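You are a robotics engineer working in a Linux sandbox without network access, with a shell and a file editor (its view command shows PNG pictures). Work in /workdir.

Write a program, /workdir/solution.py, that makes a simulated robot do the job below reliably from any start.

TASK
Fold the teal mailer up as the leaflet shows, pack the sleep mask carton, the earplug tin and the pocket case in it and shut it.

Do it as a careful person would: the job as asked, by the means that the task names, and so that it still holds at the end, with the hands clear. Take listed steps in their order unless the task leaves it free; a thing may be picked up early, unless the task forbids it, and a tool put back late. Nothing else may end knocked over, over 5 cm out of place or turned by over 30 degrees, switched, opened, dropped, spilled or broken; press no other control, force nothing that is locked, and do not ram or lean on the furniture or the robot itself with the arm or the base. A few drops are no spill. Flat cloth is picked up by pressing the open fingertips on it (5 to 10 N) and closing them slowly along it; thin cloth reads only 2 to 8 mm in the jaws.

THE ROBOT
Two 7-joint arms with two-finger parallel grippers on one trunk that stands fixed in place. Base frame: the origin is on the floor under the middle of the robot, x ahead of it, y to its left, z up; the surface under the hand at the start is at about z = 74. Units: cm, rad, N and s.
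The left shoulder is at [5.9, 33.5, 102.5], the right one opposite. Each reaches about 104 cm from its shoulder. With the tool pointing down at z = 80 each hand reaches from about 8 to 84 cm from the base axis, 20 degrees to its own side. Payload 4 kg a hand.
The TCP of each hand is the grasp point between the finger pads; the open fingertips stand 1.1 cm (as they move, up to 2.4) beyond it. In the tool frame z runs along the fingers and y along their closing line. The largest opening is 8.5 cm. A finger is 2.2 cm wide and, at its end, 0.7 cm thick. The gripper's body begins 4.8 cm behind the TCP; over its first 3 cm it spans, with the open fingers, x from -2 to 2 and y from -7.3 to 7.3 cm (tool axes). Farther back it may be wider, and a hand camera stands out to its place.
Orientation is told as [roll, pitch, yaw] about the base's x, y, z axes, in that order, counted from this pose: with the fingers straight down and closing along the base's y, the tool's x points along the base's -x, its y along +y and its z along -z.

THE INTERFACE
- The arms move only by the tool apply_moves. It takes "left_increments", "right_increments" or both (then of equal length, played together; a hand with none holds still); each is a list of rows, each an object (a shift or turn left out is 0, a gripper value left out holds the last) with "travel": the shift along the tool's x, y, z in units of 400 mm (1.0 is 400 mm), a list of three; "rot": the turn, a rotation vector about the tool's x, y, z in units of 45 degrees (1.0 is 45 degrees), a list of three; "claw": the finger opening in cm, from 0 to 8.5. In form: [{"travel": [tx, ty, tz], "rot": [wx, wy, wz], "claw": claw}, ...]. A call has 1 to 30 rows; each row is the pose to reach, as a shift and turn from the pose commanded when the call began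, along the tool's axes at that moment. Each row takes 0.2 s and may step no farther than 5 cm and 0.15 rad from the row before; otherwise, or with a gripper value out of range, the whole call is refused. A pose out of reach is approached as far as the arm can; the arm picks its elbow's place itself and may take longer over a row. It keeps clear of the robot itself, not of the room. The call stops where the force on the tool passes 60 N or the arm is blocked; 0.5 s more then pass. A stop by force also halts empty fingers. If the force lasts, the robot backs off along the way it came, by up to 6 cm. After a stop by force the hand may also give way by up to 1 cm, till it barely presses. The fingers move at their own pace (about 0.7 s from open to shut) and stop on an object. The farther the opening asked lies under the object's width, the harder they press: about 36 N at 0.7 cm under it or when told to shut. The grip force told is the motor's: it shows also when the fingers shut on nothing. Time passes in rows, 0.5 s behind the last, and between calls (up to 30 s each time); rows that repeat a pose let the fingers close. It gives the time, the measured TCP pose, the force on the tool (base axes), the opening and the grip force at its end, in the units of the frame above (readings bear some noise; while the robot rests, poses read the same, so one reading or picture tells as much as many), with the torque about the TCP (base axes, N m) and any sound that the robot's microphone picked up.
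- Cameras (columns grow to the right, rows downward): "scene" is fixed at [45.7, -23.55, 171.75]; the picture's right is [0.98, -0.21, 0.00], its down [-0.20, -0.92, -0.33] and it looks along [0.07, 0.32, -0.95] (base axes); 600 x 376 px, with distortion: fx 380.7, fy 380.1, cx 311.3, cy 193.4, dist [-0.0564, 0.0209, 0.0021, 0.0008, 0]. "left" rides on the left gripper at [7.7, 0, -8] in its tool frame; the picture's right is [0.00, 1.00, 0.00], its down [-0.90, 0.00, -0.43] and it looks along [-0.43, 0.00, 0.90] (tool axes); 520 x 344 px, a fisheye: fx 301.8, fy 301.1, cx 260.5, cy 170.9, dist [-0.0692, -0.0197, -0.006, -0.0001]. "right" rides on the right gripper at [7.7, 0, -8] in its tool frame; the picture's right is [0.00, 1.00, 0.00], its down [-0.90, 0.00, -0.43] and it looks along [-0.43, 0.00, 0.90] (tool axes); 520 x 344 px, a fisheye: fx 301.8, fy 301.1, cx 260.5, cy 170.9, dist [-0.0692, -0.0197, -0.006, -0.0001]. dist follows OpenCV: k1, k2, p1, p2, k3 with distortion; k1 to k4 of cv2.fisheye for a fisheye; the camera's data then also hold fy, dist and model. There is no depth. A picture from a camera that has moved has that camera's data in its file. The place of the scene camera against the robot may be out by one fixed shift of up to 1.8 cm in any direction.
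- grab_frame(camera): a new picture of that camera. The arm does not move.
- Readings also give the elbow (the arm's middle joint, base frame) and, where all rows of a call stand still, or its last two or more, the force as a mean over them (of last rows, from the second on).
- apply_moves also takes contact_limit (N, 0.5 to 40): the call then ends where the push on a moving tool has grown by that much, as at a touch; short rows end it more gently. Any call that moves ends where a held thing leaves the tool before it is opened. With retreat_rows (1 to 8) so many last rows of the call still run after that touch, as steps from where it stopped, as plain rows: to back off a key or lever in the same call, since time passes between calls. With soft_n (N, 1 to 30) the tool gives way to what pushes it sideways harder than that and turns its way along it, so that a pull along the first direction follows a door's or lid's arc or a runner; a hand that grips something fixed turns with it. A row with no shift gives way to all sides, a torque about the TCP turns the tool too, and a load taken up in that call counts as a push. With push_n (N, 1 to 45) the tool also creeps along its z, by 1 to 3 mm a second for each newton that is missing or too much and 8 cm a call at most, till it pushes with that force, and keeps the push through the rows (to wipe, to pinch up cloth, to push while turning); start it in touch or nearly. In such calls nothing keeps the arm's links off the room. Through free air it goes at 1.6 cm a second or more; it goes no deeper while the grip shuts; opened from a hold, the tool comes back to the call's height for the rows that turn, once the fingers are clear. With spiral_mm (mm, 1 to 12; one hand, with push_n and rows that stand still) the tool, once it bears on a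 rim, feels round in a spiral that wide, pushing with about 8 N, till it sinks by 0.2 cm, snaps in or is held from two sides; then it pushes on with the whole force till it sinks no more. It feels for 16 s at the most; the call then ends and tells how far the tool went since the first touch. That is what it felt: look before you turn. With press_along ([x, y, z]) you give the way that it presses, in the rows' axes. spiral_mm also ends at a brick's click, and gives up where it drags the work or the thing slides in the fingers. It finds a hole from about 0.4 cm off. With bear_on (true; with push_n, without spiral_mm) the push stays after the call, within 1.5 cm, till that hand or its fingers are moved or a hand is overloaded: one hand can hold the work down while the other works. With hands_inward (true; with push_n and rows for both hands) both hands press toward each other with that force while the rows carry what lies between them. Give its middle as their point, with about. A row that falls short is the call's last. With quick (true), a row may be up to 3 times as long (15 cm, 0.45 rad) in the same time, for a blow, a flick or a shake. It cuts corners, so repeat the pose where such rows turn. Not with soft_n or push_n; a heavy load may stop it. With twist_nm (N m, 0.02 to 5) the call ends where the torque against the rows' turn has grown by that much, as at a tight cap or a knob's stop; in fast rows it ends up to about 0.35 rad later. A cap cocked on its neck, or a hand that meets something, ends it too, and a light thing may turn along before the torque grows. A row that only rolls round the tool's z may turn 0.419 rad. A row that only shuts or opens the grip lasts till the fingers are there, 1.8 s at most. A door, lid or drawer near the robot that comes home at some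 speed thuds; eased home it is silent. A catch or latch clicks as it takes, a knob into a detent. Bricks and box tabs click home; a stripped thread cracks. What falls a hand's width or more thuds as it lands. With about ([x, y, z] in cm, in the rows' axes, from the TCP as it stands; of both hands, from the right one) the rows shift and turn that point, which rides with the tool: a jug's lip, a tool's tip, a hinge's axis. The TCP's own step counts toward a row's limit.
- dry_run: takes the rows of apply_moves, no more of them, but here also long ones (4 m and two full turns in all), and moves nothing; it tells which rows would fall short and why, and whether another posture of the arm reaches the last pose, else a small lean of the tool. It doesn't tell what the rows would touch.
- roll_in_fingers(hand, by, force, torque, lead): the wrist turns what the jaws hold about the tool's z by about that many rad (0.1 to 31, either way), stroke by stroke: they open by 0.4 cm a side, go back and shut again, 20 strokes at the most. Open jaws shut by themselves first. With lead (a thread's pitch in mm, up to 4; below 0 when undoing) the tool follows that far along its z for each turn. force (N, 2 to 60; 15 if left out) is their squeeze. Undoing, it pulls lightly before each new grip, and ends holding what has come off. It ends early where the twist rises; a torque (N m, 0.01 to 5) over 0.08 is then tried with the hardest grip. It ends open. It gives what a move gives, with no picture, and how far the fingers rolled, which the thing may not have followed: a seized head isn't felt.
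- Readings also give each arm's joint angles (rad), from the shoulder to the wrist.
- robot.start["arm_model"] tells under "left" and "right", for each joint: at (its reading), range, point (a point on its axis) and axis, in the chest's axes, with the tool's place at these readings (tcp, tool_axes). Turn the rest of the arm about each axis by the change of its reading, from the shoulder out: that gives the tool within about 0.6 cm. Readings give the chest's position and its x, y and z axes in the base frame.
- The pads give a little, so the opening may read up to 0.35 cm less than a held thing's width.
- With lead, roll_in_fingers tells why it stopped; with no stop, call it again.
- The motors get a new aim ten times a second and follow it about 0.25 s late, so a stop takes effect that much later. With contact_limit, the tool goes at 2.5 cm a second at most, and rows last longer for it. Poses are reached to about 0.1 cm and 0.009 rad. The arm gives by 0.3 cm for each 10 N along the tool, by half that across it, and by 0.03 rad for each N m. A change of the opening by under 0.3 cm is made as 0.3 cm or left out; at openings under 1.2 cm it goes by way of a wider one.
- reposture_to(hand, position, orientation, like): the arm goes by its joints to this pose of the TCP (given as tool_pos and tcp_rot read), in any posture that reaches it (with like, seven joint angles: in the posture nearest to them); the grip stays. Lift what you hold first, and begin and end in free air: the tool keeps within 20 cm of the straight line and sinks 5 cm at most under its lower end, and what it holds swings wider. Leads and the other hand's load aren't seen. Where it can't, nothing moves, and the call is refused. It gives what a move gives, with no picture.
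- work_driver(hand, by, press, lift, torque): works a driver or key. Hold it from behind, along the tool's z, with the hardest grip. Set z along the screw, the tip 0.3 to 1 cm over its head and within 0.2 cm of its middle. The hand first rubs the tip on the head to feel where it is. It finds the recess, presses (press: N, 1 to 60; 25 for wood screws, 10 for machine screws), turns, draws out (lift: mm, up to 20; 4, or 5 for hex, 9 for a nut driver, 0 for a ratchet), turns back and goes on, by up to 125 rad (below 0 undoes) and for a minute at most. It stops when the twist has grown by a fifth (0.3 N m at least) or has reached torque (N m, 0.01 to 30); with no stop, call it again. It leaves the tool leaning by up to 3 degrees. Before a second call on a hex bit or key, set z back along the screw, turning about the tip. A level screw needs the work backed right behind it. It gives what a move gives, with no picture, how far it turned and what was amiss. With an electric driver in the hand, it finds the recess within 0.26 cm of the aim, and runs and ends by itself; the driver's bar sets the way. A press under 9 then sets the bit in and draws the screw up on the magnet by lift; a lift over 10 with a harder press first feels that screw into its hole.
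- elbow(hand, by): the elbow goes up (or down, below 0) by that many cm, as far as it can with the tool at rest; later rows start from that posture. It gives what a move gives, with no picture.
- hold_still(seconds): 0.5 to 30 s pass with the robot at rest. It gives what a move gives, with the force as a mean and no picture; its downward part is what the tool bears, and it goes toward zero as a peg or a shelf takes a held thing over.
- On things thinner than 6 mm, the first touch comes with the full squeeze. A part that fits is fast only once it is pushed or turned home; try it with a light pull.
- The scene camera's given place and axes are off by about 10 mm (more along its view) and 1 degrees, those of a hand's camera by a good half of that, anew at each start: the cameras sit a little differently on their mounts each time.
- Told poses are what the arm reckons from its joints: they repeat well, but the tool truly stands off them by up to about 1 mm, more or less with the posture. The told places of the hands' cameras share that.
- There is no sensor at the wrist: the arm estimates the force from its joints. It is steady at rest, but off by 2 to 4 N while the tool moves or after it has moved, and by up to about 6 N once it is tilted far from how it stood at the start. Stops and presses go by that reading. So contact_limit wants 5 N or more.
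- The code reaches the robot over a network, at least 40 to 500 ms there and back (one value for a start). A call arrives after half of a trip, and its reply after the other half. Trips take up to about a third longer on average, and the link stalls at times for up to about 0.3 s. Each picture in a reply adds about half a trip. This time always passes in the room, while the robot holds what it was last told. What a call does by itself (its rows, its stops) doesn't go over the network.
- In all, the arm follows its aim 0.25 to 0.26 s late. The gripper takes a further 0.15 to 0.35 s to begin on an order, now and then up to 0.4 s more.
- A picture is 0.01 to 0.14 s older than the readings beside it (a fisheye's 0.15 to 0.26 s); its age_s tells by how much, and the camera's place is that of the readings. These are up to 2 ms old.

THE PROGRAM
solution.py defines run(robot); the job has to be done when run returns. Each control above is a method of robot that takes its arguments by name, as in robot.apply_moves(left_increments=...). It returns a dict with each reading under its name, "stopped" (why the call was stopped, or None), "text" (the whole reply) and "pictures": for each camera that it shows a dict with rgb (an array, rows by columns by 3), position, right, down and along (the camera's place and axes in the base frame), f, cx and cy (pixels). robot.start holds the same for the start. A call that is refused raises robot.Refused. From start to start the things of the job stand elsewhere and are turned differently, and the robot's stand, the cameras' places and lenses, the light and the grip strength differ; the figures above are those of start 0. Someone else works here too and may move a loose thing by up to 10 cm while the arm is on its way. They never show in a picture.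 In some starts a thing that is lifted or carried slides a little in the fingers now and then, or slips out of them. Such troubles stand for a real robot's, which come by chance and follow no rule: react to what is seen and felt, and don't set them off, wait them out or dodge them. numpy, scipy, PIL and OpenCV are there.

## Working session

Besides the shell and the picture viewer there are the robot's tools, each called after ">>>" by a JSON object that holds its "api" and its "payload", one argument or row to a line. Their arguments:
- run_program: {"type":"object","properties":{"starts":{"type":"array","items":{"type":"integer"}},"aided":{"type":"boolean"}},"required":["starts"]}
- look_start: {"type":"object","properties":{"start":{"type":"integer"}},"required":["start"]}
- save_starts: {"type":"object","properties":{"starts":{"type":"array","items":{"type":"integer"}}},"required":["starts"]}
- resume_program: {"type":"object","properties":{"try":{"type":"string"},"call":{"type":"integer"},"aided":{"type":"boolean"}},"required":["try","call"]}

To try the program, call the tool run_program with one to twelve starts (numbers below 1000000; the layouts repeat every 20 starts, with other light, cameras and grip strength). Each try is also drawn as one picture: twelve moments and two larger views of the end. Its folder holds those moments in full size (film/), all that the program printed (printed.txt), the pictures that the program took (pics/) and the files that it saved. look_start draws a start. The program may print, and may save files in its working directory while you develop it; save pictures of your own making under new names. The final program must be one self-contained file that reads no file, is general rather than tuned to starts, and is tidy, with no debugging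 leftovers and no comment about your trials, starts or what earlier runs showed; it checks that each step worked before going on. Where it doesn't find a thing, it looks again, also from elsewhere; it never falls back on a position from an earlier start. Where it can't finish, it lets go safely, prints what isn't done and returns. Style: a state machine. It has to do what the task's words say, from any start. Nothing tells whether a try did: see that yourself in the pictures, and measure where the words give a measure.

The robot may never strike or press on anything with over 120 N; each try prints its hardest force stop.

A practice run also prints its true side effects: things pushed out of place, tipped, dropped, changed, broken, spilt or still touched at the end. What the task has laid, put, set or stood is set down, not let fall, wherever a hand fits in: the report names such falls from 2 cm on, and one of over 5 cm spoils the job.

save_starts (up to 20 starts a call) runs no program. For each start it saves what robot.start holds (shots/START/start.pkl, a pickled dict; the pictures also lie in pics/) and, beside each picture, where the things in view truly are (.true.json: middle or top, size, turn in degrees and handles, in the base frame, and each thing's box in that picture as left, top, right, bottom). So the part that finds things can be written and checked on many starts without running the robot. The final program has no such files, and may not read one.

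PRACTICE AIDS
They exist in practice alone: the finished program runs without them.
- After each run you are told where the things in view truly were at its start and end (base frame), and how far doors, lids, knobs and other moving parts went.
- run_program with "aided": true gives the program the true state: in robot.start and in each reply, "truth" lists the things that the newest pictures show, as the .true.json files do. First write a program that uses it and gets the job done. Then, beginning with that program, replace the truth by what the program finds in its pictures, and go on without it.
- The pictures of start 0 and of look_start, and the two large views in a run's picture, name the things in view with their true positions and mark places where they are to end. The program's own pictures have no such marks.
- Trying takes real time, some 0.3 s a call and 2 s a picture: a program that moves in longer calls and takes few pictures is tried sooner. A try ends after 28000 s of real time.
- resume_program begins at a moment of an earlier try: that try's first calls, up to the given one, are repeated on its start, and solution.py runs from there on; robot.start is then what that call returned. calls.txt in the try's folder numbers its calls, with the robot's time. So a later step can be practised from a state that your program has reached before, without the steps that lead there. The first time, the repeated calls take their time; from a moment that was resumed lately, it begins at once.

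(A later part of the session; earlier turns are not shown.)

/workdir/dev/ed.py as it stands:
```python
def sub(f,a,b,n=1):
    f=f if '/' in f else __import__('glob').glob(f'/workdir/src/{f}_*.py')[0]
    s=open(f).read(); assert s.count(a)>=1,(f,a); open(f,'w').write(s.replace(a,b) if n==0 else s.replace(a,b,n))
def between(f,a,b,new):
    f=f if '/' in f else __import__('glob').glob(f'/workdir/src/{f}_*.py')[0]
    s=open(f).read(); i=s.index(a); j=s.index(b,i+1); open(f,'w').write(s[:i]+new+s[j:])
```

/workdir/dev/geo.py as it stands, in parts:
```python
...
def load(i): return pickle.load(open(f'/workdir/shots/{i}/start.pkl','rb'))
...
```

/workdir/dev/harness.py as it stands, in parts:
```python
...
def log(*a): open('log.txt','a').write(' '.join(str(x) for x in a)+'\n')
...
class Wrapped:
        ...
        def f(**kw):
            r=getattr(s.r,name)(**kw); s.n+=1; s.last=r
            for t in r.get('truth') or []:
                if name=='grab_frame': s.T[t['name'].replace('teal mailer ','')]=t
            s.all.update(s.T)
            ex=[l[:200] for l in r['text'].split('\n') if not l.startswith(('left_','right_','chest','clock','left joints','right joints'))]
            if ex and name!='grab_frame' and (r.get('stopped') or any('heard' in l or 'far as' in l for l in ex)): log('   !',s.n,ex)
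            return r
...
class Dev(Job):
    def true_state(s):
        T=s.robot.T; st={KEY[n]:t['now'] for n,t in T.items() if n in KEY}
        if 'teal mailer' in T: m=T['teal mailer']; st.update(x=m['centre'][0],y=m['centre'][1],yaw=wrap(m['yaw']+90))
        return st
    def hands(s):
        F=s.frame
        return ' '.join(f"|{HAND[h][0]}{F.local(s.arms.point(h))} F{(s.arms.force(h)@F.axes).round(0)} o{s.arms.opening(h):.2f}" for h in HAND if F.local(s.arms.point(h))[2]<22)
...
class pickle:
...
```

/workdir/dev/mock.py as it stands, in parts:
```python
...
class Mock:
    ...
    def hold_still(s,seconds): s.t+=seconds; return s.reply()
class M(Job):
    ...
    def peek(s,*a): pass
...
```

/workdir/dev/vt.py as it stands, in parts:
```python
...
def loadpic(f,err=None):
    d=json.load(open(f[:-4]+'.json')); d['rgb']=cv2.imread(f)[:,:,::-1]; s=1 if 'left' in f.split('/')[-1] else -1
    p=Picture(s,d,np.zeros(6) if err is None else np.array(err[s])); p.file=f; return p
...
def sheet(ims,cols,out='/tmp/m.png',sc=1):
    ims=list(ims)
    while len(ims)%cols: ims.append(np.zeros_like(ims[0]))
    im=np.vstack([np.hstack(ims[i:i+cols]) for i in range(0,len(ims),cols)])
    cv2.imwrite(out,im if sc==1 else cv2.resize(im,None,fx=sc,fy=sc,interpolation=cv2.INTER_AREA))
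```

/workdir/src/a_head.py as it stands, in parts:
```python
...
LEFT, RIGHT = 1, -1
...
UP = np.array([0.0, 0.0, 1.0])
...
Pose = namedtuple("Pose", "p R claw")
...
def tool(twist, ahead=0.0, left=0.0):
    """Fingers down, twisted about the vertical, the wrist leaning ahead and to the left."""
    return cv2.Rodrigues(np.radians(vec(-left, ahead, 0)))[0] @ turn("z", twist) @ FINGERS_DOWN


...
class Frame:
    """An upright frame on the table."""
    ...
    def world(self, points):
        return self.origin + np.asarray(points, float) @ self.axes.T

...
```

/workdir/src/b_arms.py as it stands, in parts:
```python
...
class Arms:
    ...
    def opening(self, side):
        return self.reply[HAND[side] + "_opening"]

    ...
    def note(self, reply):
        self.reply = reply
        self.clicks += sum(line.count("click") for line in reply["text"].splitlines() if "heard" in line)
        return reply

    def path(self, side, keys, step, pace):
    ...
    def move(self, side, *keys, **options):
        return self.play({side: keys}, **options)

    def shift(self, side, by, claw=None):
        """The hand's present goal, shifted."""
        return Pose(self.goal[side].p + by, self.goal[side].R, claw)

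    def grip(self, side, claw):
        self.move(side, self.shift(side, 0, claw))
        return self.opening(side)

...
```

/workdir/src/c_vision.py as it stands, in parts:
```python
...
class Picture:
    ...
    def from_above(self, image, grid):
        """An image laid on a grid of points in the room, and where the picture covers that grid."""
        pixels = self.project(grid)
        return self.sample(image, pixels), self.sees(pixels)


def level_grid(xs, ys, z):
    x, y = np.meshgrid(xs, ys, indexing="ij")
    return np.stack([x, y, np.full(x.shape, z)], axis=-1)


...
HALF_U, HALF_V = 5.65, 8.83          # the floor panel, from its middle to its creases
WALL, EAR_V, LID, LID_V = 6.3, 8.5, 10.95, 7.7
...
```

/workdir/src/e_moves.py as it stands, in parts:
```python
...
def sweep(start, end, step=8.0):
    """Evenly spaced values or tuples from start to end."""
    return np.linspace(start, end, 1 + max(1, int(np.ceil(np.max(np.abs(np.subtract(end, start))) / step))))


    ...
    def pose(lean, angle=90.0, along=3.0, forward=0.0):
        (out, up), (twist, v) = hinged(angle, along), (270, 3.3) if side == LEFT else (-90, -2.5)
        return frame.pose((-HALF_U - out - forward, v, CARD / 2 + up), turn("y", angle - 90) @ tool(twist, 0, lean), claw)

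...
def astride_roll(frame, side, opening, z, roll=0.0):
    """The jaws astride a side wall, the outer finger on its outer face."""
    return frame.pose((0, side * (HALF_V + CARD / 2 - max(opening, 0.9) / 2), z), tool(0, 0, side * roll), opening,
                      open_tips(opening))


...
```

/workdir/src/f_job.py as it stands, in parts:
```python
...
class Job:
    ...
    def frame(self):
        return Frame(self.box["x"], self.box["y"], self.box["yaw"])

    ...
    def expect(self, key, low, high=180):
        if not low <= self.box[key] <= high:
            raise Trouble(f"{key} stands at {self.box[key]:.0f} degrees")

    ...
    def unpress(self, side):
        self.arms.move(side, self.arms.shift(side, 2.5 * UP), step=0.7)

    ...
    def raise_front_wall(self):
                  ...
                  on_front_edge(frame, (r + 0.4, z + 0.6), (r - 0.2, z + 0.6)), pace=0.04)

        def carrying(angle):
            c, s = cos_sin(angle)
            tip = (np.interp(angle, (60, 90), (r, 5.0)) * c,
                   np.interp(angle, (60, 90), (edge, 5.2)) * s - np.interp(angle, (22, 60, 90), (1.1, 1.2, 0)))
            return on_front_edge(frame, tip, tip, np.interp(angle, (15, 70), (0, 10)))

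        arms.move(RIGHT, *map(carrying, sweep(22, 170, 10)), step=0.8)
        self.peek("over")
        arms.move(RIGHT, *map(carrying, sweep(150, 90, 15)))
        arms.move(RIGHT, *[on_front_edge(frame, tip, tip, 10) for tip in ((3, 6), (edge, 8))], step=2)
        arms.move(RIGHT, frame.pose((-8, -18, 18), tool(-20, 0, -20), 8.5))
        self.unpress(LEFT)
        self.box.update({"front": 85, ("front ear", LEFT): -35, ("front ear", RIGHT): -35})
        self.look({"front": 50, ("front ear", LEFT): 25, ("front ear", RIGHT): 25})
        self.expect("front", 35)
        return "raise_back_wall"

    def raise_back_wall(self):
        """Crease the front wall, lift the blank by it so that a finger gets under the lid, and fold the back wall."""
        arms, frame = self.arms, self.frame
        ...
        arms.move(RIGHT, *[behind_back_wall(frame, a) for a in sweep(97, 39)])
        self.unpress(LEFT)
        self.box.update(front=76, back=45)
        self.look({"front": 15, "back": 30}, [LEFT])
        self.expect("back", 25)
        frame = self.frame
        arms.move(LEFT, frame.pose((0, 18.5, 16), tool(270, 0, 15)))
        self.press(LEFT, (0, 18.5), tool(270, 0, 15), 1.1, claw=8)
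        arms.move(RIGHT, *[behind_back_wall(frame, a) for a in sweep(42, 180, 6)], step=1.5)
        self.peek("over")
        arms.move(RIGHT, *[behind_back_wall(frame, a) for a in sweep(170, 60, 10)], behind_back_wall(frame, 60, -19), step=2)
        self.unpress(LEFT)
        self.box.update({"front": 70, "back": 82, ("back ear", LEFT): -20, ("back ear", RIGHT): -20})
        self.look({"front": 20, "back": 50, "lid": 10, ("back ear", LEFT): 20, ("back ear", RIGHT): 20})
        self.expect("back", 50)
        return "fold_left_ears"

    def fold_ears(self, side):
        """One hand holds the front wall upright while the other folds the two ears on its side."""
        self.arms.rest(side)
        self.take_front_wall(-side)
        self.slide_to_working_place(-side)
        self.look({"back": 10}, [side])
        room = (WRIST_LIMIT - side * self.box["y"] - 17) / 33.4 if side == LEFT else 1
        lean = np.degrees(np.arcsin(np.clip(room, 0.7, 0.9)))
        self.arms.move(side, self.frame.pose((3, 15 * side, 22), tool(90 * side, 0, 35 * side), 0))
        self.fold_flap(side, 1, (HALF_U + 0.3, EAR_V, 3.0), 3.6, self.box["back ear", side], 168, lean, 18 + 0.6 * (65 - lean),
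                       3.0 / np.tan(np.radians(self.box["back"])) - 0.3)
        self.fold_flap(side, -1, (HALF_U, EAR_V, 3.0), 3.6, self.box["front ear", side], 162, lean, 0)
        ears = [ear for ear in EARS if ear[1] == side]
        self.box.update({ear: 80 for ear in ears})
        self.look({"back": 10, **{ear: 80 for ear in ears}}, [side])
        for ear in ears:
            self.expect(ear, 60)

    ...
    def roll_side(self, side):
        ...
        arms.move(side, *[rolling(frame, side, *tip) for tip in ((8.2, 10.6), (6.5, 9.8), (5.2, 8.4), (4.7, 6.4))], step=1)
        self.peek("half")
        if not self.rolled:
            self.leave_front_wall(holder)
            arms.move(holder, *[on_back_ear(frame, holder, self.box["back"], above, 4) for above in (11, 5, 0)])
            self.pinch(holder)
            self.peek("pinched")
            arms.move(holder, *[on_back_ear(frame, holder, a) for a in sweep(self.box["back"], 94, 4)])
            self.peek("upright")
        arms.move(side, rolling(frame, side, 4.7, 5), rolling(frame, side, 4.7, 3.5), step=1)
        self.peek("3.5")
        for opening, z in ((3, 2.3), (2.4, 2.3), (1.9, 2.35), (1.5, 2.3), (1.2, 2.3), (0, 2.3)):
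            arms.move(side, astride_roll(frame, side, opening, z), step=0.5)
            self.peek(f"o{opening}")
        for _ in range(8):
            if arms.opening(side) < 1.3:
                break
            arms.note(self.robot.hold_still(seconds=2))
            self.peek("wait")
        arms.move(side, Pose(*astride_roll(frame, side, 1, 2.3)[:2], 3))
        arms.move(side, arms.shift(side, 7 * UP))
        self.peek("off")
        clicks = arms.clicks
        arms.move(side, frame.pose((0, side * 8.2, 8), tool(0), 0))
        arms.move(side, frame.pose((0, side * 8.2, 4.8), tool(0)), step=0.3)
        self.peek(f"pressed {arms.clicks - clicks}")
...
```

```bash
cd /workdir; cat > /tmp/e.py <<'EOF'
exec(open('/workdir/dev/ed.py').read())
sub('f','''sweep(22, 170, 10)), step=0.8)
''','''sweep(22, 158, 10)), step=0.8)
        self.peek("over")
        arms.wait(25)
''')
sub('f','''sweep(42, 180, 6)], step=1.5)
''','''sweep(42, 178, 6)], step=1.5)
        self.peek("over")
        arms.wait(25)
''')
sub('f','arms.note(self.robot.hold_still(seconds=2))','arms.wait(2)')
sub('b','''    def shift(self, side''','''    def wait(self, seconds):
        self.note(self.robot.hold_still(seconds=seconds))

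    def shift(self, side''')
sub('f','''        self.expect("front", 35)
''','''        self.expect("front", 35)
        for _ in range(3):
            arms.wait(10)
            self.peek("later")
''')
sub('f','''        self.expect("back", 50)
''','''        self.expect("back", 50)
        for _ in range(3):
            arms.wait(10)
            self.peek("later")
''')
sub('f','''            self.peek("upright")
''','''            self.peek("upright", ("scene", "left", "right"))
''')
EOF
python3 /tmp/e.py; dev/mk "PEEK=['raise','roll']; STOP='pack'; CAMS=('left','right')"; python3 dev/mock.py 2>&1| grep -E '  roll_'
```

```text
  roll_right_side    reach L 28-45 R 40-69 wristY 55 hands 15 Rw-Ls 42
  roll_left_side     reach L 41-51 R 37-53 wristY 64 hands 16 Rw-Ls 45
  roll_right_side    reach L 31-43 R 41-64 wristY 42 hands 15 Rw-Ls 50
  roll_left_side     reach L 43-52 R 39-46 wristY 64 hands 16 Rw-Ls 55
```

>>> {"api": "resume_program", "payload": {
  "try": "056_start6",
  "call": 42,
  "aided": true
}}

```text
start 6: the program ran to its end; ended at 379 s after 92 calls; force stops 0; side effects: order box front is still touched; picture: runs/066_start6/film.png
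truly, at the start (base frame, cm): teal mailer middle [41.0, 30.4, 74.1], turned -86.0 degrees; sleep mask carton middle [46.2, -4.3, 75.3], turned -78.0 degrees; teal mailer inside top [41.4, 30.4, 74.3], turned -86.0 degrees; earplug tin middle [38.8, -5.6, 75.3], turned -90.0 degrees; pocket case middle [32.0, -7.1, 75.3], turned -74.0 degrees; teal mailer left lid wing middle [57.8, 41.5, 74.1], turned to 0.0 degrees (shut 90.0, open 0.0); teal mailer lid middle [58.4, 31.5, 74.1], turned to -0.0 degrees (shut 90.0, open 0.0); order tray middle [39.3, -5.5, 74.5], turned -80.0 degrees; teal mailer left back ear middle [48.9, 41.9, 74.1], turned to 0.0 degrees (shut 90.0, open 0.0); teal mailer back wall middle [49.8, 30.9, 74.1], turned to -0.0 degrees (shut 90.0, open 0.0); teal mailer tuck flap middle [66.6, 32.0, 74.1], turned to -0.0 degrees (shut 90.0, open 0.0); teal mailer left outer wall middle [40.2, 42.3, 74.1], turned to -0.0 degrees (shut 90.0, open 0.0); teal mailer right inner wall middle [42.2, 11.5, 74.1], turned to 0.0 degrees (shut 90.0, open 0.0); teal mailer right lid wing middle [59.0, 21.5, 74.1], turned to 0.0 degrees (shut 90.0, open 0.0); teal mailer left wall top middle [40.0, 45.8, 74.1], turned to 0.0 degrees (shut 90.0, open 0.0); leaflet middle [82.3, 28.4, 87.3], turned -105.0 degrees
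truly, at the end (base frame, cm): teal mailer middle [45.0, 25.9, 74.6], turned -90.0 degrees; sleep mask carton middle [46.2, -4.7, 75.3], turned -79.0 degrees; teal mailer inside top [45.4, 25.9, 74.7], turned -90.0 degrees; earplug tin middle [38.7, -5.9, 75.3], turned -91.0 degrees; pocket case middle [31.9, -7.3, 75.3], turned -76.0 degrees; teal mailer front wall middle [39.4, 25.7, 77.7], turned to 89.5 degrees (shut 90.0, open 0.0); teal mailer right front ear middle [38.2, 15.0, 77.2], turned to -27.4 degrees (shut 90.0, open 0.0); teal mailer right outer wall middle [45.1, 13.9, 74.2], turned to 2.5 degrees (shut 90.0, open 0.0); teal mailer back wall middle [50.6, 25.8, 77.7], turned to 90.6 degrees (shut 90.0, open 0.0); teal mailer left front ear middle [41.8, 34.6, 78.0], turned to 81.1 degrees (shut 90.0, open 0.0); teal mailer lid middle [50.7, 25.4, 86.3], turned to -0.7 degrees (shut 90.0, open 0.0); teal mailer right wall top middle [45.1, 10.4, 74.2], turned to 0.4 degrees (shut 90.0, open 0.0); teal mailer right back ear middle [51.7, 15.0, 77.1], turned to -24.0 degrees (shut 90.0, open 0.0); teal mailer right lid wing middle [50.7, 15.4, 85.9], turned to 0.7 degrees (shut 90.0, open 0.0); teal mailer left lid wing middle [50.7, 35.4, 86.8], turned to -1.0 degrees (shut 90.0, open 0.0); teal mailer left outer wall middle [45.0, 37.9, 75.0], turned to -1.7 degrees (shut 90.0, open 0.0)
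truly, parts that move: teal mailer left lid wing turns from 90 (shut) to 0 (open) degrees: 0 at the start, -1.3 to 0.1 on the way, -1 at the end; teal mailer lid turns from 90 (shut) to 0 (open) degrees: -0 at the start, -8.5 to 1.9 on the way, -0.7 at the end; teal mailer left back ear turns from 90 (shut) to 0 (open) degrees: 0 at the start, -50.2 to 26.5 on the way, 3.1 at the end; teal mailer back wall turns from 90 (shut) to 0 (open) degrees: -0 at the start, -0 to 153.6 on the way, 90.6 at the end; teal mailer tuck flap turns from 90 (shut) to 0 (open) degrees: -0 at the start, -0 to -0 on the way, 0 at the end; teal mailer left outer wall turns from 90 (shut) to 0 (open) degrees: -0 at the start, -10 to 2.6 on the way, -1.7 at the end; teal mailer right inner wall turns from 90 (shut) to 0 (open) degrees: 0 at the start, 0 to 0 on the way, -0 at the end; teal mailer right lid wing turns from 90 (shut) to 0 (open) degrees: 0 at the start, 0 to 9.9 on the way, 0.7 at the end
```

```bash
cd /workdir; dev/lg
```

```text
runs/066_start6
resume /workdir/runs/065_start6/ckpt0042.pkl 0.0
42 == raise_front_wall t=89
  46 look [37.8 25.5  0.2] err [0.  0.  0.2] sup 0.76 
  53 over |l[3.3 2.1 0.8] F[ 6. -1. 31.] o0.00 |r[-2.5  0.2  1.4] F[-8. -7. 13.] o8.60 [37.9, 25.5, 74.1] 0 t 0 fr149 lfe-32 rfe-32
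  56 over |l[3.3 2.1 0.8] F[ 6. -1. 31.] o0.00 |r[-2.1  0.1  0.7] F[-3. -3.  5.] o8.60 [37.9, 25.5, 74.1] 0 t 0 fr156 lfe-62 rfe-62
  63 look [37.4 25.5  0.7] err [-0.  -0.  -0.3] sup 0.81 rfe -37/-34 lfe -31/-34 fr 108/93
  66 later  [37.4, 25.5, 74.2] 1 t 0 
  69 later  [37.4, 25.5, 74.2] 1 t 0 
  72 later  [37.4, 25.5, 74.2] 1 t 0 
73 == raise_back_wall t=192
  90 look [36.2 25.8 -1. ] err [-0.1  0.1  0. ] sup 0.82 ba 45/44 fr 78/78
  98 over |l[ 0.1 18.3 -0.8] F[ 0. -3. 25.] o8.52 |r[ 1.1 -4.9  3.4] F[ 10. -11.  34.] o0.00 [35.9, 25.9, 74.1] -3 t 0 rbe-26 ba149 lbe-26 rfe-27
  101 over |l[ 0.1 18.3 -0.8] F[-0. -3. 25.] o8.52 |r[ 0.7 -4.8  2.9] F[ 7. -7. 27.] o0.00 [35.8, 25.9, 74.1] -3 t 0 rbe-45 ba154 li-1 lbe-50
   ! 103 ['stopped in row 4 (left hand): the held thing left the tool; the commanded pose is now the measured one']
  108 look [35.8 25.9 -2.9] err [ 0.  -0.   0.1] sup 0.77 li 2/0 rbe -26/-24 lbe -28/-27
  111 later  [35.8, 25.9, 74.2] -3 t 0 
  114 later  [35.8, 25.9, 74.2] -3 t 0 
  117 later  [35.8, 25.9, 74.2] -3 t 0 
118 == fold_left_ears t=339
  124 look [44.9 26.4  0.4] err [-0.1 -0.1  0.4] sup 0.79 ba 87/88
  131 look [44.9 25.3 -0.1] err [-0.1 -0.6 -0.1] sup 0.57 ba 87/91 lfe 80/81
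  TROUBLE 131 ('back ear', 1) stands at -1 degrees  |r[-5.7 -2.   3.1] F[ 2. -3. -4.] o0.27
134 end 377.7
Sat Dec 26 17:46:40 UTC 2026
```

```bash
cd /workdir; cat > /tmp/e.py <<'EOF'
exec(open('/workdir/dev/ed.py').read())
sub('f','''sweep(42, 178, 6)], step=1.5)
        self.peek("over")
        arms.wait(25)
''','''sweep(42, 178, 6)], step=1.5)
''')
sub('f','''        for _ in range(3):
            arms.wait(10)
            self.peek("later")
''','',0)
sub('f','''        self.peek("over")
''','',0)
sub('f','(HALF_U + 0.3, EAR_V, 3.0), 3.6,','(HALF_U + 0.3, EAR_V, 2.6), 3.8,')
sub('f','3.0 / np.tan','2.6 / np.tan')
sub('f','''(1.2, 2.3), (0, 2.3)):''','''(1.2, 2.2), (0, 1.9)):''')
EOF
python3 /tmp/e.py; dev/mk "PEEK=['roll']; STOP='pack'; CAMS=('left','right')"; python3 dev/mock.py 2>&1| grep -E '  roll_'
```

```text
  roll_right_side    reach L 28-45 R 40-69 wristY 55 hands 15 Rw-Ls 42
  roll_left_side     reach L 41-51 R 37-53 wristY 64 hands 16 Rw-Ls 45
  roll_right_side    reach L 31-43 R 41-64 wristY 42 hands 15 Rw-Ls 50
  roll_left_side     reach L 43-52 R 39-46 wristY 64 hands 16 Rw-Ls 55
```

>>> {"api": "resume_program", "payload": {
  "try": "066_start6",
  "call": 73,
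  "aided": true
}}

```text
start 6: the program ran to its end; ended at 442 s after 122 calls; force stops 0; side effects: none; picture: runs/067_start6/film.png
truly, at the start (base frame, cm): teal mailer middle [41.0, 30.4, 74.1], turned -86.0 degrees; sleep mask carton middle [46.2, -4.3, 75.3], turned -78.0 degrees; teal mailer inside top [41.4, 30.4, 74.3], turned -86.0 degrees; earplug tin middle [38.8, -5.6, 75.3], turned -90.0 degrees; pocket case middle [32.0, -7.1, 75.3], turned -74.0 degrees; teal mailer left lid wing middle [57.8, 41.5, 74.1], turned to 0.0 degrees (shut 90.0, open 0.0); teal mailer lid middle [58.4, 31.5, 74.1], turned to -0.0 degrees (shut 90.0, open 0.0); order tray middle [39.3, -5.5, 74.5], turned -80.0 degrees; teal mailer left back ear middle [48.9, 41.9, 74.1], turned to 0.0 degrees (shut 90.0, open 0.0); teal mailer back wall middle [49.8, 30.9, 74.1], turned to -0.0 degrees (shut 90.0, open 0.0); teal mailer tuck flap middle [66.6, 32.0, 74.1], turned to -0.0 degrees (shut 90.0, open 0.0); teal mailer left outer wall middle [40.2, 42.3, 74.1], turned to -0.0 degrees (shut 90.0, open 0.0); teal mailer right inner wall middle [42.2, 11.5, 74.1], turned to 0.0 degrees (shut 90.0, open 0.0); teal mailer right lid wing middle [59.0, 21.5, 74.1], turned to 0.0 degrees (shut 90.0, open 0.0); teal mailer left wall top middle [40.0, 45.8, 74.1], turned to 0.0 degrees (shut 90.0, open 0.0); leaflet middle [82.3, 28.4, 87.3], turned -105.0 degrees
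truly, at the end (base frame, cm): teal mailer middle [45.3, 26.5, 74.1], turned -88.0 degrees; sleep mask carton middle [46.2, -4.3, 75.3], turned -78.0 degrees; teal mailer inside top [45.7, 26.6, 74.3], turned -88.0 degrees; earplug tin middle [38.8, -5.6, 75.3], turned -90.0 degrees; pocket case middle [32.0, -7.1, 75.3], turned -74.0 degrees; teal mailer left lid wing middle [53.3, 36.8, 85.7], turned to 0.1 degrees (shut 90.0, open 0.0); teal mailer right lid wing middle [53.8, 16.8, 85.7], turned to 1.2 degrees (shut 90.0, open 0.0); teal mailer tuck flap middle [55.5, 26.8, 93.7], turned to -0.0 degrees (shut 90.0, open 0.0); teal mailer right inner wall middle [45.6, 16.9, 80.6], turned to 61.9 degrees (shut 90.0, open 0.0); teal mailer right wall top middle [45.6, 13.9, 79.4], turned to 50.7 degrees (shut 90.0, open 0.0); teal mailer lid middle [53.6, 26.8, 85.6], turned to -0.2 degrees (shut 90.0, open 0.0); teal mailer right front ear middle [42.4, 17.8, 77.2], turned to 86.5 degrees (shut 90.0, open 0.0); teal mailer left front ear middle [41.8, 35.3, 77.2], turned to 80.8 degrees (shut 90.0, open 0.0); teal mailer left back ear middle [48.9, 35.6, 77.6], turned to 78.8 degrees (shut 90.0, open 0.0); teal mailer right back ear middle [49.4, 17.8, 77.6], turned to 81.3 degrees (shut 90.0, open 0.0); teal mailer right outer wall middle [45.6, 15.7, 76.6], turned to 51.3 degrees (shut 90.0, open 0.0)
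truly, parts that move: teal mailer left lid wing turns from 90 (shut) to 0 (open) degrees: 0 at the start, 0 to 0.1 on the way, 0.1 at the end; teal mailer lid turns from 90 (shut) to 0 (open) degrees: -0 at the start, -1.6 to 1.7 on the way, -0.2 at the end; teal mailer left back ear turns from 90 (shut) to 0 (open) degrees: 0 at the start, -21.4 to 154.4 on the way, 78.8 at the end; teal mailer back wall turns from 90 (shut) to 0 (open) degrees: -0 at the start, -0 to 147.8 on the way, 91.3 at the end; teal mailer tuck flap turns from 90 (shut) to 0 (open) degrees: -0 at the start, -0 to -0 on the way, -0 at the end; teal mailer left outer wall turns from 90 (shut) to 0 (open) degrees: -0 at the start, -0 to 17.1 on the way, 4.1 at the end; teal mailer right inner wall turns from 90 (shut) to 0 (open) degrees: 0 at the start, 0 to 110.5 on the way, 61.9 at the end; teal mailer right lid wing turns from 90 (shut) to 0 (open) degrees: 0 at the start, 0 to 9.3 on the way, 1.2 at the end
```

```bash
cd /workdir; dev/lg
```

```text
runs/067_start6
resume /workdir/runs/066_start6/ckpt0073.pkl 0.1
73 == raise_back_wall t=192
  90 look [36.1 25.9 -0.6] err [-0.1  0.   0.4] sup 0.82 ba 45/44 fr 82/78
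   ! 98 ['stopped in row 4 (left hand): the held thing left the tool; the commanded pose is now the measured one']
  103 look [35.6 26.  -2.7] err [-0.  -0.1  0.3] sup 0.80 li 1/1 rbe -11/-10 lbe -10/-10
104 == fold_left_ears t=278
  110 look [44.9 26.3 -0.1] err [-0.1 -0.  -0.1] sup 0.78 ba 71/71
  117 look [44.9 26.2  0.2] err [-0.1 -0.1  0.2] sup 0.78 lfe 79/81 ba 65/65 lbe 80/79
  122 look [45.  26.3  0.2] err [-0.  -0.   0.2] sup 0.87 
123 == fold_right_ears t=325
  130 look [45.1 26.4  0.1] err [ 0.  -0.1  0.1] sup 0.71 ba 65/65
  137 look [44.9 26.6  0.1] err [-0.2  0.1  0.1] sup 0.76 rfe 82/84 ba 66/67 rbe 85/81
138 == roll_right_side t=374
  146 half |l[-5.7  3.3  3.1] F[ 1.  1. -2.] o0.32 |r[-0.  -7.4  6.2] F[-0. -2.  4.] o5.12 [45.1, 26.6, 74.2] 0 t 0 rs60 ri34 ro90 rfe90 rbe100 lo4
  153 pinched |l[4.2 8.7 4.1] F[1. 0. 1.] o0.27 |r[-0.  -7.4  6.2] F[ 1. -3.  3.] o5.08 [45.1, 26.7, 74.1] 0 t 0 lbe90 ri37
  157 upright |l[2.6 8.7 3.1] F[4. 2. 5.] o0.27 |r[ 0.  -7.5  6.1] F[ 1. -2.  2.] o5.03 [45.1, 26.7, 74.1] 1 t 0 rs63 ri34 rbe90
  160 3.5 |l[2.6 8.7 3.1] F[3. 2. 5.] o0.27 |r[-0.  -7.5  3.2] F[-0. -1.  2.] o5.08 [45.1, 26.7, 74.1] 1 t 0 rs98 ri36 ba91
  163 o3 |l[2.6 8.6 3.1] F[3. 1. 5.] o0.27 |r[ 0.1 -7.4  2.3] F[ 1. -1.  0.] o2.99 [45.2, 26.6, 74.1] 1 t 0 ri54
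  166 o2.4 |l[2.5 8.5 3.1] F[2. 0. 6.] o0.27 |r[ 0.  -7.8  2.3] F[ 2. -1. -2.] o2.45 [45.1, 26.5, 74.2] 1 t 0 ri62
  169 o1.9 |l[2.5 8.5 3.1] F[2. 0. 6.] o0.32 |r[-0.1 -7.9  2.3] F[-1.  3. -2.] o2.28 [45.1, 26.5, 74.2] 1 t 0 ri67 rs95
  172 o1.5 |l[2.5 8.5 3.1] F[ 2. -1.  7.] o0.32 |r[-0.  -8.1  2.4] F[-1.  3. -0.] o2.04 [45.2, 26.4, 74.2] 1 t 0 ri78 rs87
  175 o1.2 |l[2.5 8.5 3.1] F[ 2. -1.  6.] o0.32 |r[ 0.1 -8.2  2.5] F[1. 2. 3.] o1.80 [45.2, 26.4, 74.1] 1 t 0 ri88 rs80
  178 o0 |l[2.6 8.5 3.1] F[ 2. -1.  6.] o0.32 |r[ 0.1 -8.5  2.5] F[-1. -1.  9.] o0.95 [45.2, 26.5, 74.1] 1 t 0 ri110 rs70
  182 off |l[2.6 8.5 3.1] F[ 2. -1.  6.] o0.27 |r[-0.  -8.5  9.3] F[ 2. -3. -2.] o3.04 [45.2, 26.5, 74.2] 1 t 0 
  186 pressed 0 |l[2.6 8.6 3.1] F[ 3. -0.  5.] o0.27 |r[-0.  -8.1  6.6] F[-5. -9. 26.] o0.00 [45.3, 26.5, 74.1] 2 t 0 ri69 rs50 ro52
  192 look [46.4 26.6  1.5] err [ 1.1  0.1 -0.5] sup 0.56 ri 140/62 rs 80/51 li -13/-0 rbe 90/81 ro 50/51
  TROUBLE 192 ('outer', -1) stands at 51 degrees  
195 end 439.8
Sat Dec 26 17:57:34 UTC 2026
```

```bash
cd /workdir; cat > dev/x_base.py <<'EOF'

def fine(job,tag,cam='right',keys=(('outer',-1),('strip',-1),('inner',-1))):
    job.robot.T={}; job.robot.grab_frame(camera=cam); t=job.true_state()
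    o,s,i=[t.get(k,np.nan) for k in keys]; r=np.radians
    v=8.83+6.3*np.cos(r(o))+0.7*np.cos(r(o+s))+6.405*np.cos(r(o+s+i)); z=0.135+6.3*np.sin(r(o))+0.7*np.sin(r(o+s))+6.405*np.sin(r(o+s+i))
    log(f'  {job.robot.n} {tag}',job.hands(),f'{o:.1f} {s:.1f} {i:.1f} tab v {v:.2f} z {z:.2f}')
def run(robot):
    try:
        job=Dev(Wrapped(robot)); c=pickle.load(open(CK,'rb')); job.__dict__.update(c['job']); job.robot.n=N0; job.robot.all=c['T']
        main(job,job.arms,job.frame)
    except Exception: log(traceback.format_exc()[-900:])
EOF
cat > /tmp/x.py <<'EOF'
CK='/workdir/runs/067_start6/ckpt0138.pkl'; N0=175
def main(job,arms,frame):
    side=RIGHT; fine(job,'start')
    for o,z in ((1.2,1.9),(1.2,1.6)):
        arms.move(side,astride_roll(frame,side,o,z),step=0.3); fine(job,f'{o} {z}')
    for k in range(8):
        arms.wait(1.5); fine(job,'wait')
        if arms.opening(side)<1.3: break
    for z in (1.2,0.8):
        arms.move(side,astride_roll(frame,side,1.2,z)._replace(claw=None),step=0.3); fine(job,f'down {z}')
    arms.move(side,Pose(*astride_roll(frame,side,1,2.3)[:2],3)); fine(job,'open')
    arms.move(side,arms.shift(side,7*UP)); fine(job,'off')
    arms.move(side,frame.pose((0,side*8.2,8),tool(0),0)); fine(job,'above')
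    for z in (6.8,6.5,6.2,5.9,5.4,4.8):
        arms.move(side,frame.pose((0,side*8.2,z),tool(0)),step=0.3); fine(job,f'press {z}')
    job.unpress(side); fine(job,'free')
EOF
cat dev/x_base.py /tmp/x.py > /tmp/xx.py; dev/mk "PEEK=[]" /tmp/xx.py; sed -n 170,180p runs/067_start6/calls.txt
```

```text
170 418.0 s apply_moves
171 418.2 s grab_frame
172 418.6 s grab_frame
173 420.3 s apply_moves
174 420.6 s grab_frame
175 420.9 s grab_frame
176 422.5 s apply_moves
177 422.7 s grab_frame
178 423.0 s grab_frame
179 424.5 s apply_moves
180 425.6 s apply_moves
```

>>> {"api": "resume_program", "payload": {
  "try": "067_start6",
  "call": 175,
  "aided": true
}}

```text
start 6: the program ran to its end; ended at 462 s after 45 calls; force stops 0; side effects: order box left back ear is still touched; order box right inner is still touched; picture: runs/068_start6/film.png
truly, at the start (base frame, cm): teal mailer middle [41.0, 30.4, 74.1], turned -86.0 degrees; sleep mask carton middle [46.2, -4.3, 75.3], turned -78.0 degrees; teal mailer inside top [41.4, 30.4, 74.3], turned -86.0 degrees; earplug tin middle [38.8, -5.6, 75.3], turned -90.0 degrees; pocket case middle [32.0, -7.1, 75.3], turned -74.0 degrees; teal mailer left lid wing middle [57.8, 41.5, 74.1], turned to 0.0 degrees (shut 90.0, open 0.0); teal mailer lid middle [58.4, 31.5, 74.1], turned to -0.0 degrees (shut 90.0, open 0.0); order tray middle [39.3, -5.5, 74.5], turned -80.0 degrees; teal mailer left back ear middle [48.9, 41.9, 74.1], turned to 0.0 degrees (shut 90.0, open 0.0); teal mailer back wall middle [49.8, 30.9, 74.1], turned to -0.0 degrees (shut 90.0, open 0.0); teal mailer tuck flap middle [66.6, 32.0, 74.1], turned to -0.0 degrees (shut 90.0, open 0.0); teal mailer left outer wall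 middle [40.2, 42.3, 74.1], turned to -0.0 degrees (shut 90.0, open 0.0); teal mailer right inner wall middle [42.2, 11.5, 74.1], turned to 0.0 degrees (shut 90.0, open 0.0); teal mailer right lid wing middle [59.0, 21.5, 74.1], turned to 0.0 degrees (shut 90.0, open 0.0); teal mailer left wall top middle [40.0, 45.8, 74.1], turned to 0.0 degrees (shut 90.0, open 0.0); leaflet middle [82.3, 28.4, 87.3], turned -105.0 degrees
truly, at the end (base frame, cm): teal mailer middle [45.5, 26.3, 74.2], turned -86.0 degrees; sleep mask carton middle [46.2, -4.3, 75.3], turned -78.0 degrees; teal mailer inside top [45.9, 26.4, 74.3], turned -86.0 degrees; earplug tin middle [38.8, -5.6, 75.3], turned -90.0 degrees; pocket case middle [32.0, -7.1, 75.3], turned -74.0 degrees; teal mailer left back ear middle [48.1, 35.2, 77.1], turned to 86.4 degrees (shut 90.0, open 0.0); teal mailer right inner wall middle [46.1, 16.8, 80.4], turned to 62.7 degrees (shut 90.0, open 0.0); teal mailer left front ear middle [41.8, 35.0, 77.2], turned to 80.8 degrees (shut 90.0, open 0.0); teal mailer right wall top middle [46.3, 13.7, 79.5], turned to 53.6 degrees (shut 90.0, open 0.0); teal mailer left outer wall middle [44.8, 38.3, 74.4], turned to 4.0 degrees (shut 90.0, open 0.0); teal mailer right front ear middle [42.9, 17.5, 77.2], turned to 86.5 degrees (shut 90.0, open 0.0); teal mailer right lid wing middle [51.5, 16.7, 86.0], turned to 1.2 degrees (shut 90.0, open 0.0); teal mailer right outer wall middle [46.2, 15.5, 76.7], turned to 51.5 degrees (shut 90.0, open 0.0); teal mailer right back ear middle [49.1, 18.0, 77.1], turned to 87.8 degrees (shut 90.0, open 0.0); teal mailer left lid wing middle [50.3, 36.7, 86.0], turned to 0.1 degrees (shut 90.0, open 0.0); teal mailer left wall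 top middle [44.6, 41.8, 74.6], turned to 0.9 degrees (shut 90.0, open 0.0)
truly, parts that move: teal mailer left lid wing turns from 90 (shut) to 0 (open) degrees: 0 at the start, 0 to 0.1 on the way, 0.1 at the end; teal mailer lid turns from 90 (shut) to 0 (open) degrees: -0 at the start, -1.6 to 1.7 on the way, 0.4 at the end; teal mailer left back ear turns from 90 (shut) to 0 (open) degrees: 0 at the start, -21.4 to 154.4 on the way, 86.4 at the end; teal mailer back wall turns from 90 (shut) to 0 (open) degrees: -0 at the start, -0 to 147.8 on the way, 91.2 at the end; teal mailer tuck flap turns from 90 (shut) to 0 (open) degrees: -0 at the start, -0 to -0 on the way, -0 at the end; teal mailer left outer wall turns from 90 (shut) to 0 (open) degrees: -0 at the start, -0 to 17.1 on the way, 4 at the end; teal mailer right inner wall turns from 90 (shut) to 0 (open) degrees: 0 at the start, 0 to 94.2 on the way, 62.7 at the end; teal mailer right lid wing turns from 90 (shut) to 0 (open) degrees: 0 at the start, 0 to 9.3 on the way, 1.2 at the end
```

```bash
cd /workdir; dev/lg
```

```text
runs/068_start6
  176 start |l[2.5 8.5 3.1] F[ 2. -1.  6.] o0.32 |r[ 0.1 -8.2  2.5] F[1. 2. 3.] o1.80 89.1 80.5 87.9 tab v 6.85 z 0.31
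  178 1.2 1.9 |l[2.5 8.5 3.1] F[ 3. -1.  6.] o0.32 |r[ 0.1 -8.2  2.5] F[ 1.  2. 10.] o1.80 89.1 80.2 88.3 tab v 6.87 z 0.31
  180 1.2 1.6 |l[2.5 8.5 3.1] F[ 3. -1.  6.] o0.32 |r[ 0.1 -8.2  2.5] F[ 0.  0. 14.] o1.80 89.1 80.0 88.6 tab v 6.88 z 0.31
  182 wait |l[2.5 8.5 3.1] F[ 3. -1.  6.] o0.32 |r[ 0.1 -8.2  2.5] F[ 0.  0. 14.] o1.80 89.1 79.5 89.3 tab v 6.90 z 0.31
  184 wait |l[2.5 8.5 3.1] F[ 3. -1.  6.] o0.32 |r[ 0.1 -8.2  2.5] F[ 0. -0. 14.] o1.80 89.1 79.1 90.0 tab v 6.93 z 0.31
  186 wait |l[2.5 8.5 3.1] F[ 3. -1.  6.] o0.32 |r[ 0.1 -8.3  2.5] F[ 0. -0. 14.] o1.77 89.1 78.6 90.6 tab v 6.95 z 0.31
  188 wait |l[2.5 8.5 3.1] F[ 3. -1.  6.] o0.32 |r[ 0.1 -8.3  2.5] F[ 0. -0. 14.] o1.77 89.1 78.2 91.3 tab v 6.98 z 0.31
  190 wait |l[2.5 8.5 3.1] F[ 3. -1.  6.] o0.32 |r[ 0.1 -8.3  2.5] F[ 0. -0. 14.] o1.72 89.1 77.9 91.8 tab v 7.00 z 0.31
  192 wait |l[2.5 8.5 3.1] F[ 3. -1.  6.] o0.32 |r[ 0.1 -8.3  2.5] F[ 0.  0. 14.] o1.72 89.1 77.5 92.4 tab v 7.03 z 0.31
  194 wait |l[2.6 8.5 3.1] F[ 3. -1.  6.] o0.32 |r[ 0.1 -8.3  2.5] F[ 0. -0. 14.] o1.72 89.2 77.1 93.0 tab v 7.05 z 0.31
  196 wait |l[2.6 8.5 3.1] F[ 3. -1.  6.] o0.32 |r[ 0.1 -8.3  2.5] F[ 0. -0. 14.] o1.68 89.2 76.8 93.5 tab v 7.07 z 0.31
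  198 down 1.2 |l[2.6 8.5 3.1] F[ 3. -0.  6.] o0.32 |r[ 0.1 -8.2  2.2] F[-2. -2. 16.] o1.72 89.2 76.6 93.8 tab v 7.08 z 0.31
  200 down 0.8 |l[2.6 8.5 3.1] F[ 3. -0.  6.] o0.32 |r[ 0.2 -8.2  2. ] F[ 0. -2. 17.] o1.77 89.2 76.4 94.2 tab v 7.11 z 0.30
  202 open |l[2.5 8.5 3.1] F[ 2. -0.  6.] o0.32 |r[-0.1 -8.6  2. ] F[ 2. -3. -1.] o2.96 89.0 75.6 92.0 tab v 6.78 z 0.39
  204 off |l[2.5 8.5 3.1] F[2. 0. 5.] o0.27 |r[-0.1 -8.5  9.1] F[ 1. -2. -2.] o2.96 51.8 56.4 55.9 tab v 6.35 z 7.51
  206 above |l[2.5 8.5 3.1] F[2. 0. 5.] o0.27 |r[-0.  -8.2  7.7] F[-0. -3.  0.] o0.00 51.5 56.4 56.0 tab v 6.38 z 7.51
  208 press 6.8 |l[2.5 8.5 3.1] F[ 2. -0.  5.] o0.32 |r[-0.  -8.3  6.7] F[ 1. -2.  3.] o0.00 50.6 59.9 59.2 tab v 6.28 z 6.80
  210 press 6.5 |l[2.5 8.5 3.1] F[ 3. -0.  5.] o0.32 |r[-0.  -8.3  6.6] F[-0. -4.  6.] o0.00 50.6 59.9 59.2 tab v 6.28 z 6.80
  212 press 6.2 |l[2.5 8.5 3.1] F[3. 0. 5.] o0.32 |r[-0.  -8.3  6.6] F[-1. -5. 11.] o0.00 50.7 59.2 60.0 tab v 6.28 z 6.79
  214 press 5.9 |l[2.5 8.5 3.1] F[3. 0. 4.] o0.32 |r[-0.  -8.3  6.6] F[-2. -6. 15.] o0.00 51.1 56.8 62.6 tab v 6.25 z 6.76
  216 press 5.4 |l[2.5 8.5 3.1] F[3. 0. 4.] o0.32 |r[-0.  -8.2  6.6] F[-4. -9. 22.] o0.00 51.8 53.1 66.4 tab v 6.21 z 6.73
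  218 press 4.8 |l[2.5 8.5 3.1] F[3. 0. 4.] o0.27 |r[-0.  -8.1  6.6] F[-4. -9. 29.] o0.00 52.6 50.4 69.1 tab v 6.15 z 6.70
  220 free |l[2.5 8.6 3.1] F[2. 0. 5.] o0.27 |r[-0.  -8.3  7. ] F[ 2. -2. -2.] o0.00 51.5 53.6 62.7 tab v 6.31 z 7.09
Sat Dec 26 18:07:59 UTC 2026
```

```bash
cd /workdir; cat > /tmp/x.py <<'EOF'
CK='/workdir/runs/067_start6/ckpt0138.pkl'; N0=175
def main(job,arms,frame):
    side=RIGHT
    arms.move(side,astride_roll(frame,side,0,2.3),step=0.3); fine(job,'0')
    for k in range(4):
        arms.wait(1); fine(job,'wait')
        if arms.opening(side)<1.1: break
    arms.move(side,astride_roll(frame,side,0,1.3),step=0.3); fine(job,'down')
    arms.wait(2); fine(job,'wait')
    arms.grip(side,1.25); fine(job,'1.25')
    arms.wait(2); fine(job,'wait')
    arms.move(side,astride_roll(frame,side,1.25,0.7)._replace(claw=None),step=0.3); fine(job,'down')
    arms.grip(side,1.6); fine(job,'1.6')
    arms.wait(2); fine(job,'wait')
    arms.grip(side,3); fine(job,'open')
    arms.wait(3); fine(job,'wait')
    arms.move(side,arms.shift(side,8*UP)); fine(job,'off')
    arms.move(side,frame.pose((0,side*8.2,8),tool(0),0)); fine(job,'above')
    for z in (6.5,5.9,5.4,4.8):
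        arms.move(side,frame.pose((0,side*8.2,z),tool(0)),step=0.3); fine(job,f'press {z}')
    job.unpress(side); fine(job,'free')
EOF
cat dev/x_base.py /tmp/x.py > /tmp/xx.py; dev/mk "PEEK=[]" /tmp/xx.py
```

```text
(no output)
```

>>> {"api": "resume_program", "payload": {
  "try": "067_start6",
  "call": 175,
  "aided": true
}}

```text
start 6: the program ran to its end; ended at 458 s after 36 calls; force stops 0; side effects: order box left back ear is still touched; picture: runs/069_start6/film.png
truly, at the start (base frame, cm): teal mailer middle [41.0, 30.4, 74.1], turned -86.0 degrees; sleep mask carton middle [46.2, -4.3, 75.3], turned -78.0 degrees; teal mailer inside top [41.4, 30.4, 74.3], turned -86.0 degrees; earplug tin middle [38.8, -5.6, 75.3], turned -90.0 degrees; pocket case middle [32.0, -7.1, 75.3], turned -74.0 degrees; teal mailer left lid wing middle [57.8, 41.5, 74.1], turned to 0.0 degrees (shut 90.0, open 0.0); teal mailer lid middle [58.4, 31.5, 74.1], turned to -0.0 degrees (shut 90.0, open 0.0); order tray middle [39.3, -5.5, 74.5], turned -80.0 degrees; teal mailer left back ear middle [48.9, 41.9, 74.1], turned to 0.0 degrees (shut 90.0, open 0.0); teal mailer back wall middle [49.8, 30.9, 74.1], turned to -0.0 degrees (shut 90.0, open 0.0); teal mailer tuck flap middle [66.6, 32.0, 74.1], turned to -0.0 degrees (shut 90.0, open 0.0); teal mailer left outer wall middle [40.2, 42.3, 74.1], turned to -0.0 degrees (shut 90.0, open 0.0); teal mailer right inner wall middle [42.2, 11.5, 74.1], turned to 0.0 degrees (shut 90.0, open 0.0); teal mailer right lid wing middle [59.0, 21.5, 74.1], turned to 0.0 degrees (shut 90.0, open 0.0); teal mailer left wall top middle [40.0, 45.8, 74.1], turned to 0.0 degrees (shut 90.0, open 0.0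); leaflet middle [82.3, 28.4, 87.3], turned -105.0 degrees
truly, at the end (base frame, cm): teal mailer middle [45.3, 26.5, 74.2], turned -88.0 degrees; sleep mask carton middle [46.2, -4.3, 75.3], turned -78.0 degrees; teal mailer inside top [45.7, 26.5, 74.3], turned -88.0 degrees; earplug tin middle [38.8, -5.6, 75.3], turned -90.0 degrees; pocket case middle [32.0, -7.1, 75.3], turned -74.0 degrees; teal mailer left back ear middle [48.1, 35.2, 77.1], turned to 87.9 degrees (shut 90.0, open 0.0); teal mailer right wall top middle [45.7, 18.0, 80.6], turned to 69.8 degrees (shut 90.0, open 0.0); teal mailer left front ear middle [41.8, 35.3, 77.2], turned to 80.8 degrees (shut 90.0, open 0.0); teal mailer right inner wall middle [45.6, 18.5, 77.6], turned to 106.9 degrees (shut 90.0, open 0.0); teal mailer right outer wall middle [45.7, 17.7, 77.4], turned to 89.7 degrees (shut 90.0, open 0.0); teal mailer left outer wall middle [44.9, 38.5, 74.4], turned to 4.0 degrees (shut 90.0, open 0.0); teal mailer right lid wing middle [51.1, 16.7, 86.0], turned to 1.2 degrees (shut 90.0, open 0.0); teal mailer left lid wing middle [50.3, 36.7, 86.0], turned to 0.1 degrees (shut 90.0, open 0.0); teal mailer left wall top middle [44.7, 41.9, 74.6], turned to 0.9 degrees (shut 90.0, open 0.0); teal mailer back wall middle [50.9, 26.7, 77.3], turned to 91.3 degrees (shut 90.0, open 0.0); teal mailer lid middle [50.7, 26.7, 86.0], turned to -0.2 degrees (shut 90.0, open 0.0)
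truly, parts that move: teal mailer left lid wing turns from 90 (shut) to 0 (open) degrees: 0 at the start, 0 to 0.1 on the way, 0.1 at the end; teal mailer lid turns from 90 (shut) to 0 (open) degrees: -0 at the start, -0.2 to -0 on the way, -0.2 at the end; teal mailer left back ear turns from 90 (shut) to 0 (open) degrees: 0 at the start, 0 to 88.7 on the way, 87.9 at the end; teal mailer back wall turns from 90 (shut) to 0 (open) degrees: -0 at the start, -0 to 91.4 on the way, 91.3 at the end; teal mailer tuck flap turns from 90 (shut) to 0 (open) degrees: -0 at the start, -0 to -0 on the way, -0 at the end; teal mailer left outer wall turns from 90 (shut) to 0 (open) degrees: -0 at the start, -0 to 4.1 on the way, 4 at the end; teal mailer right inner wall turns from 90 (shut) to 0 (open) degrees: 0 at the start, 0 to 110.4 on the way, 106.9 at the end; teal mailer right lid wing turns from 90 (shut) to 0 (open) degrees: 0 at the start, 0 to 1.2 on the way, 1.2 at the end
```

```bash
cd /workdir; dev/lg | sed 's/|l.*|r/r/'
```

```text
runs/069_start6
  177 0 r[ 0.  -8.5  2.5] F[2. 1. 6.] o0.95 90.0 69.6 110.4 tab v 8.17 z 0.27
  179 wait r[ 0.  -8.5  2.5] F[2. 1. 6.] o0.95 90.0 69.7 110.4 tab v 8.18 z 0.27
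  181 down r[ 0.  -8.5  2.5] F[-1. -4. 21.] o0.95 90.0 69.8 110.3 tab v 8.18 z 0.27
  183 wait r[ 0.  -8.5  2.5] F[-1. -4. 20.] o0.95 90.0 69.9 110.2 tab v 8.18 z 0.27
  185 1.25 r[ 0.  -8.6  2.5] F[ 1. -2. -2.] o1.24 89.8 69.5 107.9 tab v 7.88 z 0.29
  187 wait r[ 0.  -8.5  2.5] F[ 2. -1. -2.] o1.24 89.8 69.5 107.9 tab v 7.88 z 0.29
  189 down r[-0.  -8.4  0.6] F[ 2. -1.  3.] o1.28 89.8 69.6 107.9 tab v 7.90 z 0.28
  191 1.6 r[-0.  -8.6  0.4] F[ 1. -2. -0.] o1.56 89.8 69.6 107.8 tab v 7.88 z 0.28
  193 wait r[-0.  -8.5  0.5] F[ 0. -2. -0.] o1.56 89.8 69.6 107.7 tab v 7.87 z 0.28
  195 open r[-0.  -8.5  0.5] F[ 1. -2. -0.] o2.96 89.8 69.6 107.6 tab v 7.86 z 0.29
  197 wait r[-0.  -8.5  0.5] F[ 1. -2. -0.] o2.96 89.8 69.6 107.5 tab v 7.85 z 0.29
  199 off r[-0.1 -8.4  8.5] F[-0. -2. -2.] o2.96 89.8 69.6 107.4 tab v 7.84 z 0.29
  201 above r[-0.  -8.3  7.8] F[ 1. -2. -1.] o0.00 89.8 69.6 107.4 tab v 7.84 z 0.29
  203 press 6.5 r[-0.  -8.3  6.8] F[-1. -3.  9.] o0.00 89.8 69.9 107.0 tab v 7.83 z 0.28
  205 press 5.9 r[-0.  -8.3  6.8] F[-3. -6. 16.] o0.00 89.8 70.1 106.8 tab v 7.83 z 0.28
  207 press 5.4 r[-0.  -8.2  6.7] F[-4. -8. 23.] o0.00 89.8 70.3 106.6 tab v 7.83 z 0.28
  209 press 4.8 r[ 0.  -8.2  6.7] F[ -5. -10.  31.] o0.00 89.8 70.4 106.4 tab v 7.81 z 0.28
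  211 free r[-0.  -8.3  7. ] F[ 2. -2. -2.] o0.00 89.7 69.8 106.9 tab v 7.81 z 0.29
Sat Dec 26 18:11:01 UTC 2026
```

```bash
cd /workdir; ls runs/035_start11/pics | head -8; ls runs/035_start11; ls runs/069_start6/pics | head; cat > /tmp/s.py <<'EOF'
exec(open('/workdir/dev/vt.py').read())
import pickle
c=pickle.load(open('runs/067_start6/ckpt0138.pkl','rb')); err=c['job']['errors']
fs=sorted(glob.glob('runs/067_start6/pics/*_right.png')); print([f[-13:-10] for f in fs])
EOF
python3 /tmp/s.py; python3 - <<'EOF'
import json
d=json.load(open('/workdir/shots/6/pics/000_left.true.json')) if __import__('os').path.exists('/workdir/shots/6/pics/000_left.true.json') else None
print([t for t in d if 'inner' in t['name'] or 'top' in t['name']][:4] if d else __import__('os').listdir('/workdir/shots/6'))
EOF
```

```text
295_right.json
295_right.png
297_scene.json
297_scene.png
298_left.json
298_left.png
299_right.json
299_right.png
calls.txt
film
film.png
log.txt
pics
printed.txt
solution.py
214_right.json
214_right.png
216_right.json
216_right.png
218_right.json
218_right.png
220_right.json
220_right.png
222_right.json
222_right.png
['132', '154', '163', '171', '181', '189', '193', '196', '199', '202', '205', '208', '211', '214', '218', '223', '229', '232']Traceback (most recent call last):
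  File "<stdin>", line 3, in <module>
TypeError: string indices must be integers, not 'str'
```

```bash
cd /workdir; cat > /tmp/s.py <<'EOF'
exec(open('/workdir/dev/vt.py').read())
import pickle
c=pickle.load(open('runs/067_start6/ckpt0138.pkl','rb')); err=c['job']['errors']
ims=[]
for f in ('196_right','199_right','202_right'):
    p=loadpic(f'runs/067_start6/pics/{f}.png',err)
    F=Frame(45.1,26.7,0.8)
    us=np.arange(-6,6,0.02); vs=np.arange(6,11,0.02)
    G=F.world(level_grid(us,vs,0.27))
    im,_=p.from_above(p.rgb,G); ims.append(np.clip(im[:,:,::-1]/p.white*230,0,255).astype('u1'))
for f in ('132_left','153_left','162_left'):
    try: p=loadpic(f'runs/067_start6/pics/{f}.png',err)
    except Exception as e: continue
sheet(ims,3)
EOF
python3 /tmp/s.py; ls runs/067_start6/pics/*_left.png | xargs -n1 basename | tr '\n' ' '
```

```text
117_left.png 131_left.png 140_left.png 149_left.png 153_left.png 180_left.png 188_left.png 192_left.png 195_left.png 198_left.png 201_left.png 204_left.png 207_left.png 210_left.png 213_left.png 217_left.png 222_left.png 228_left.png 231_left.png 
```

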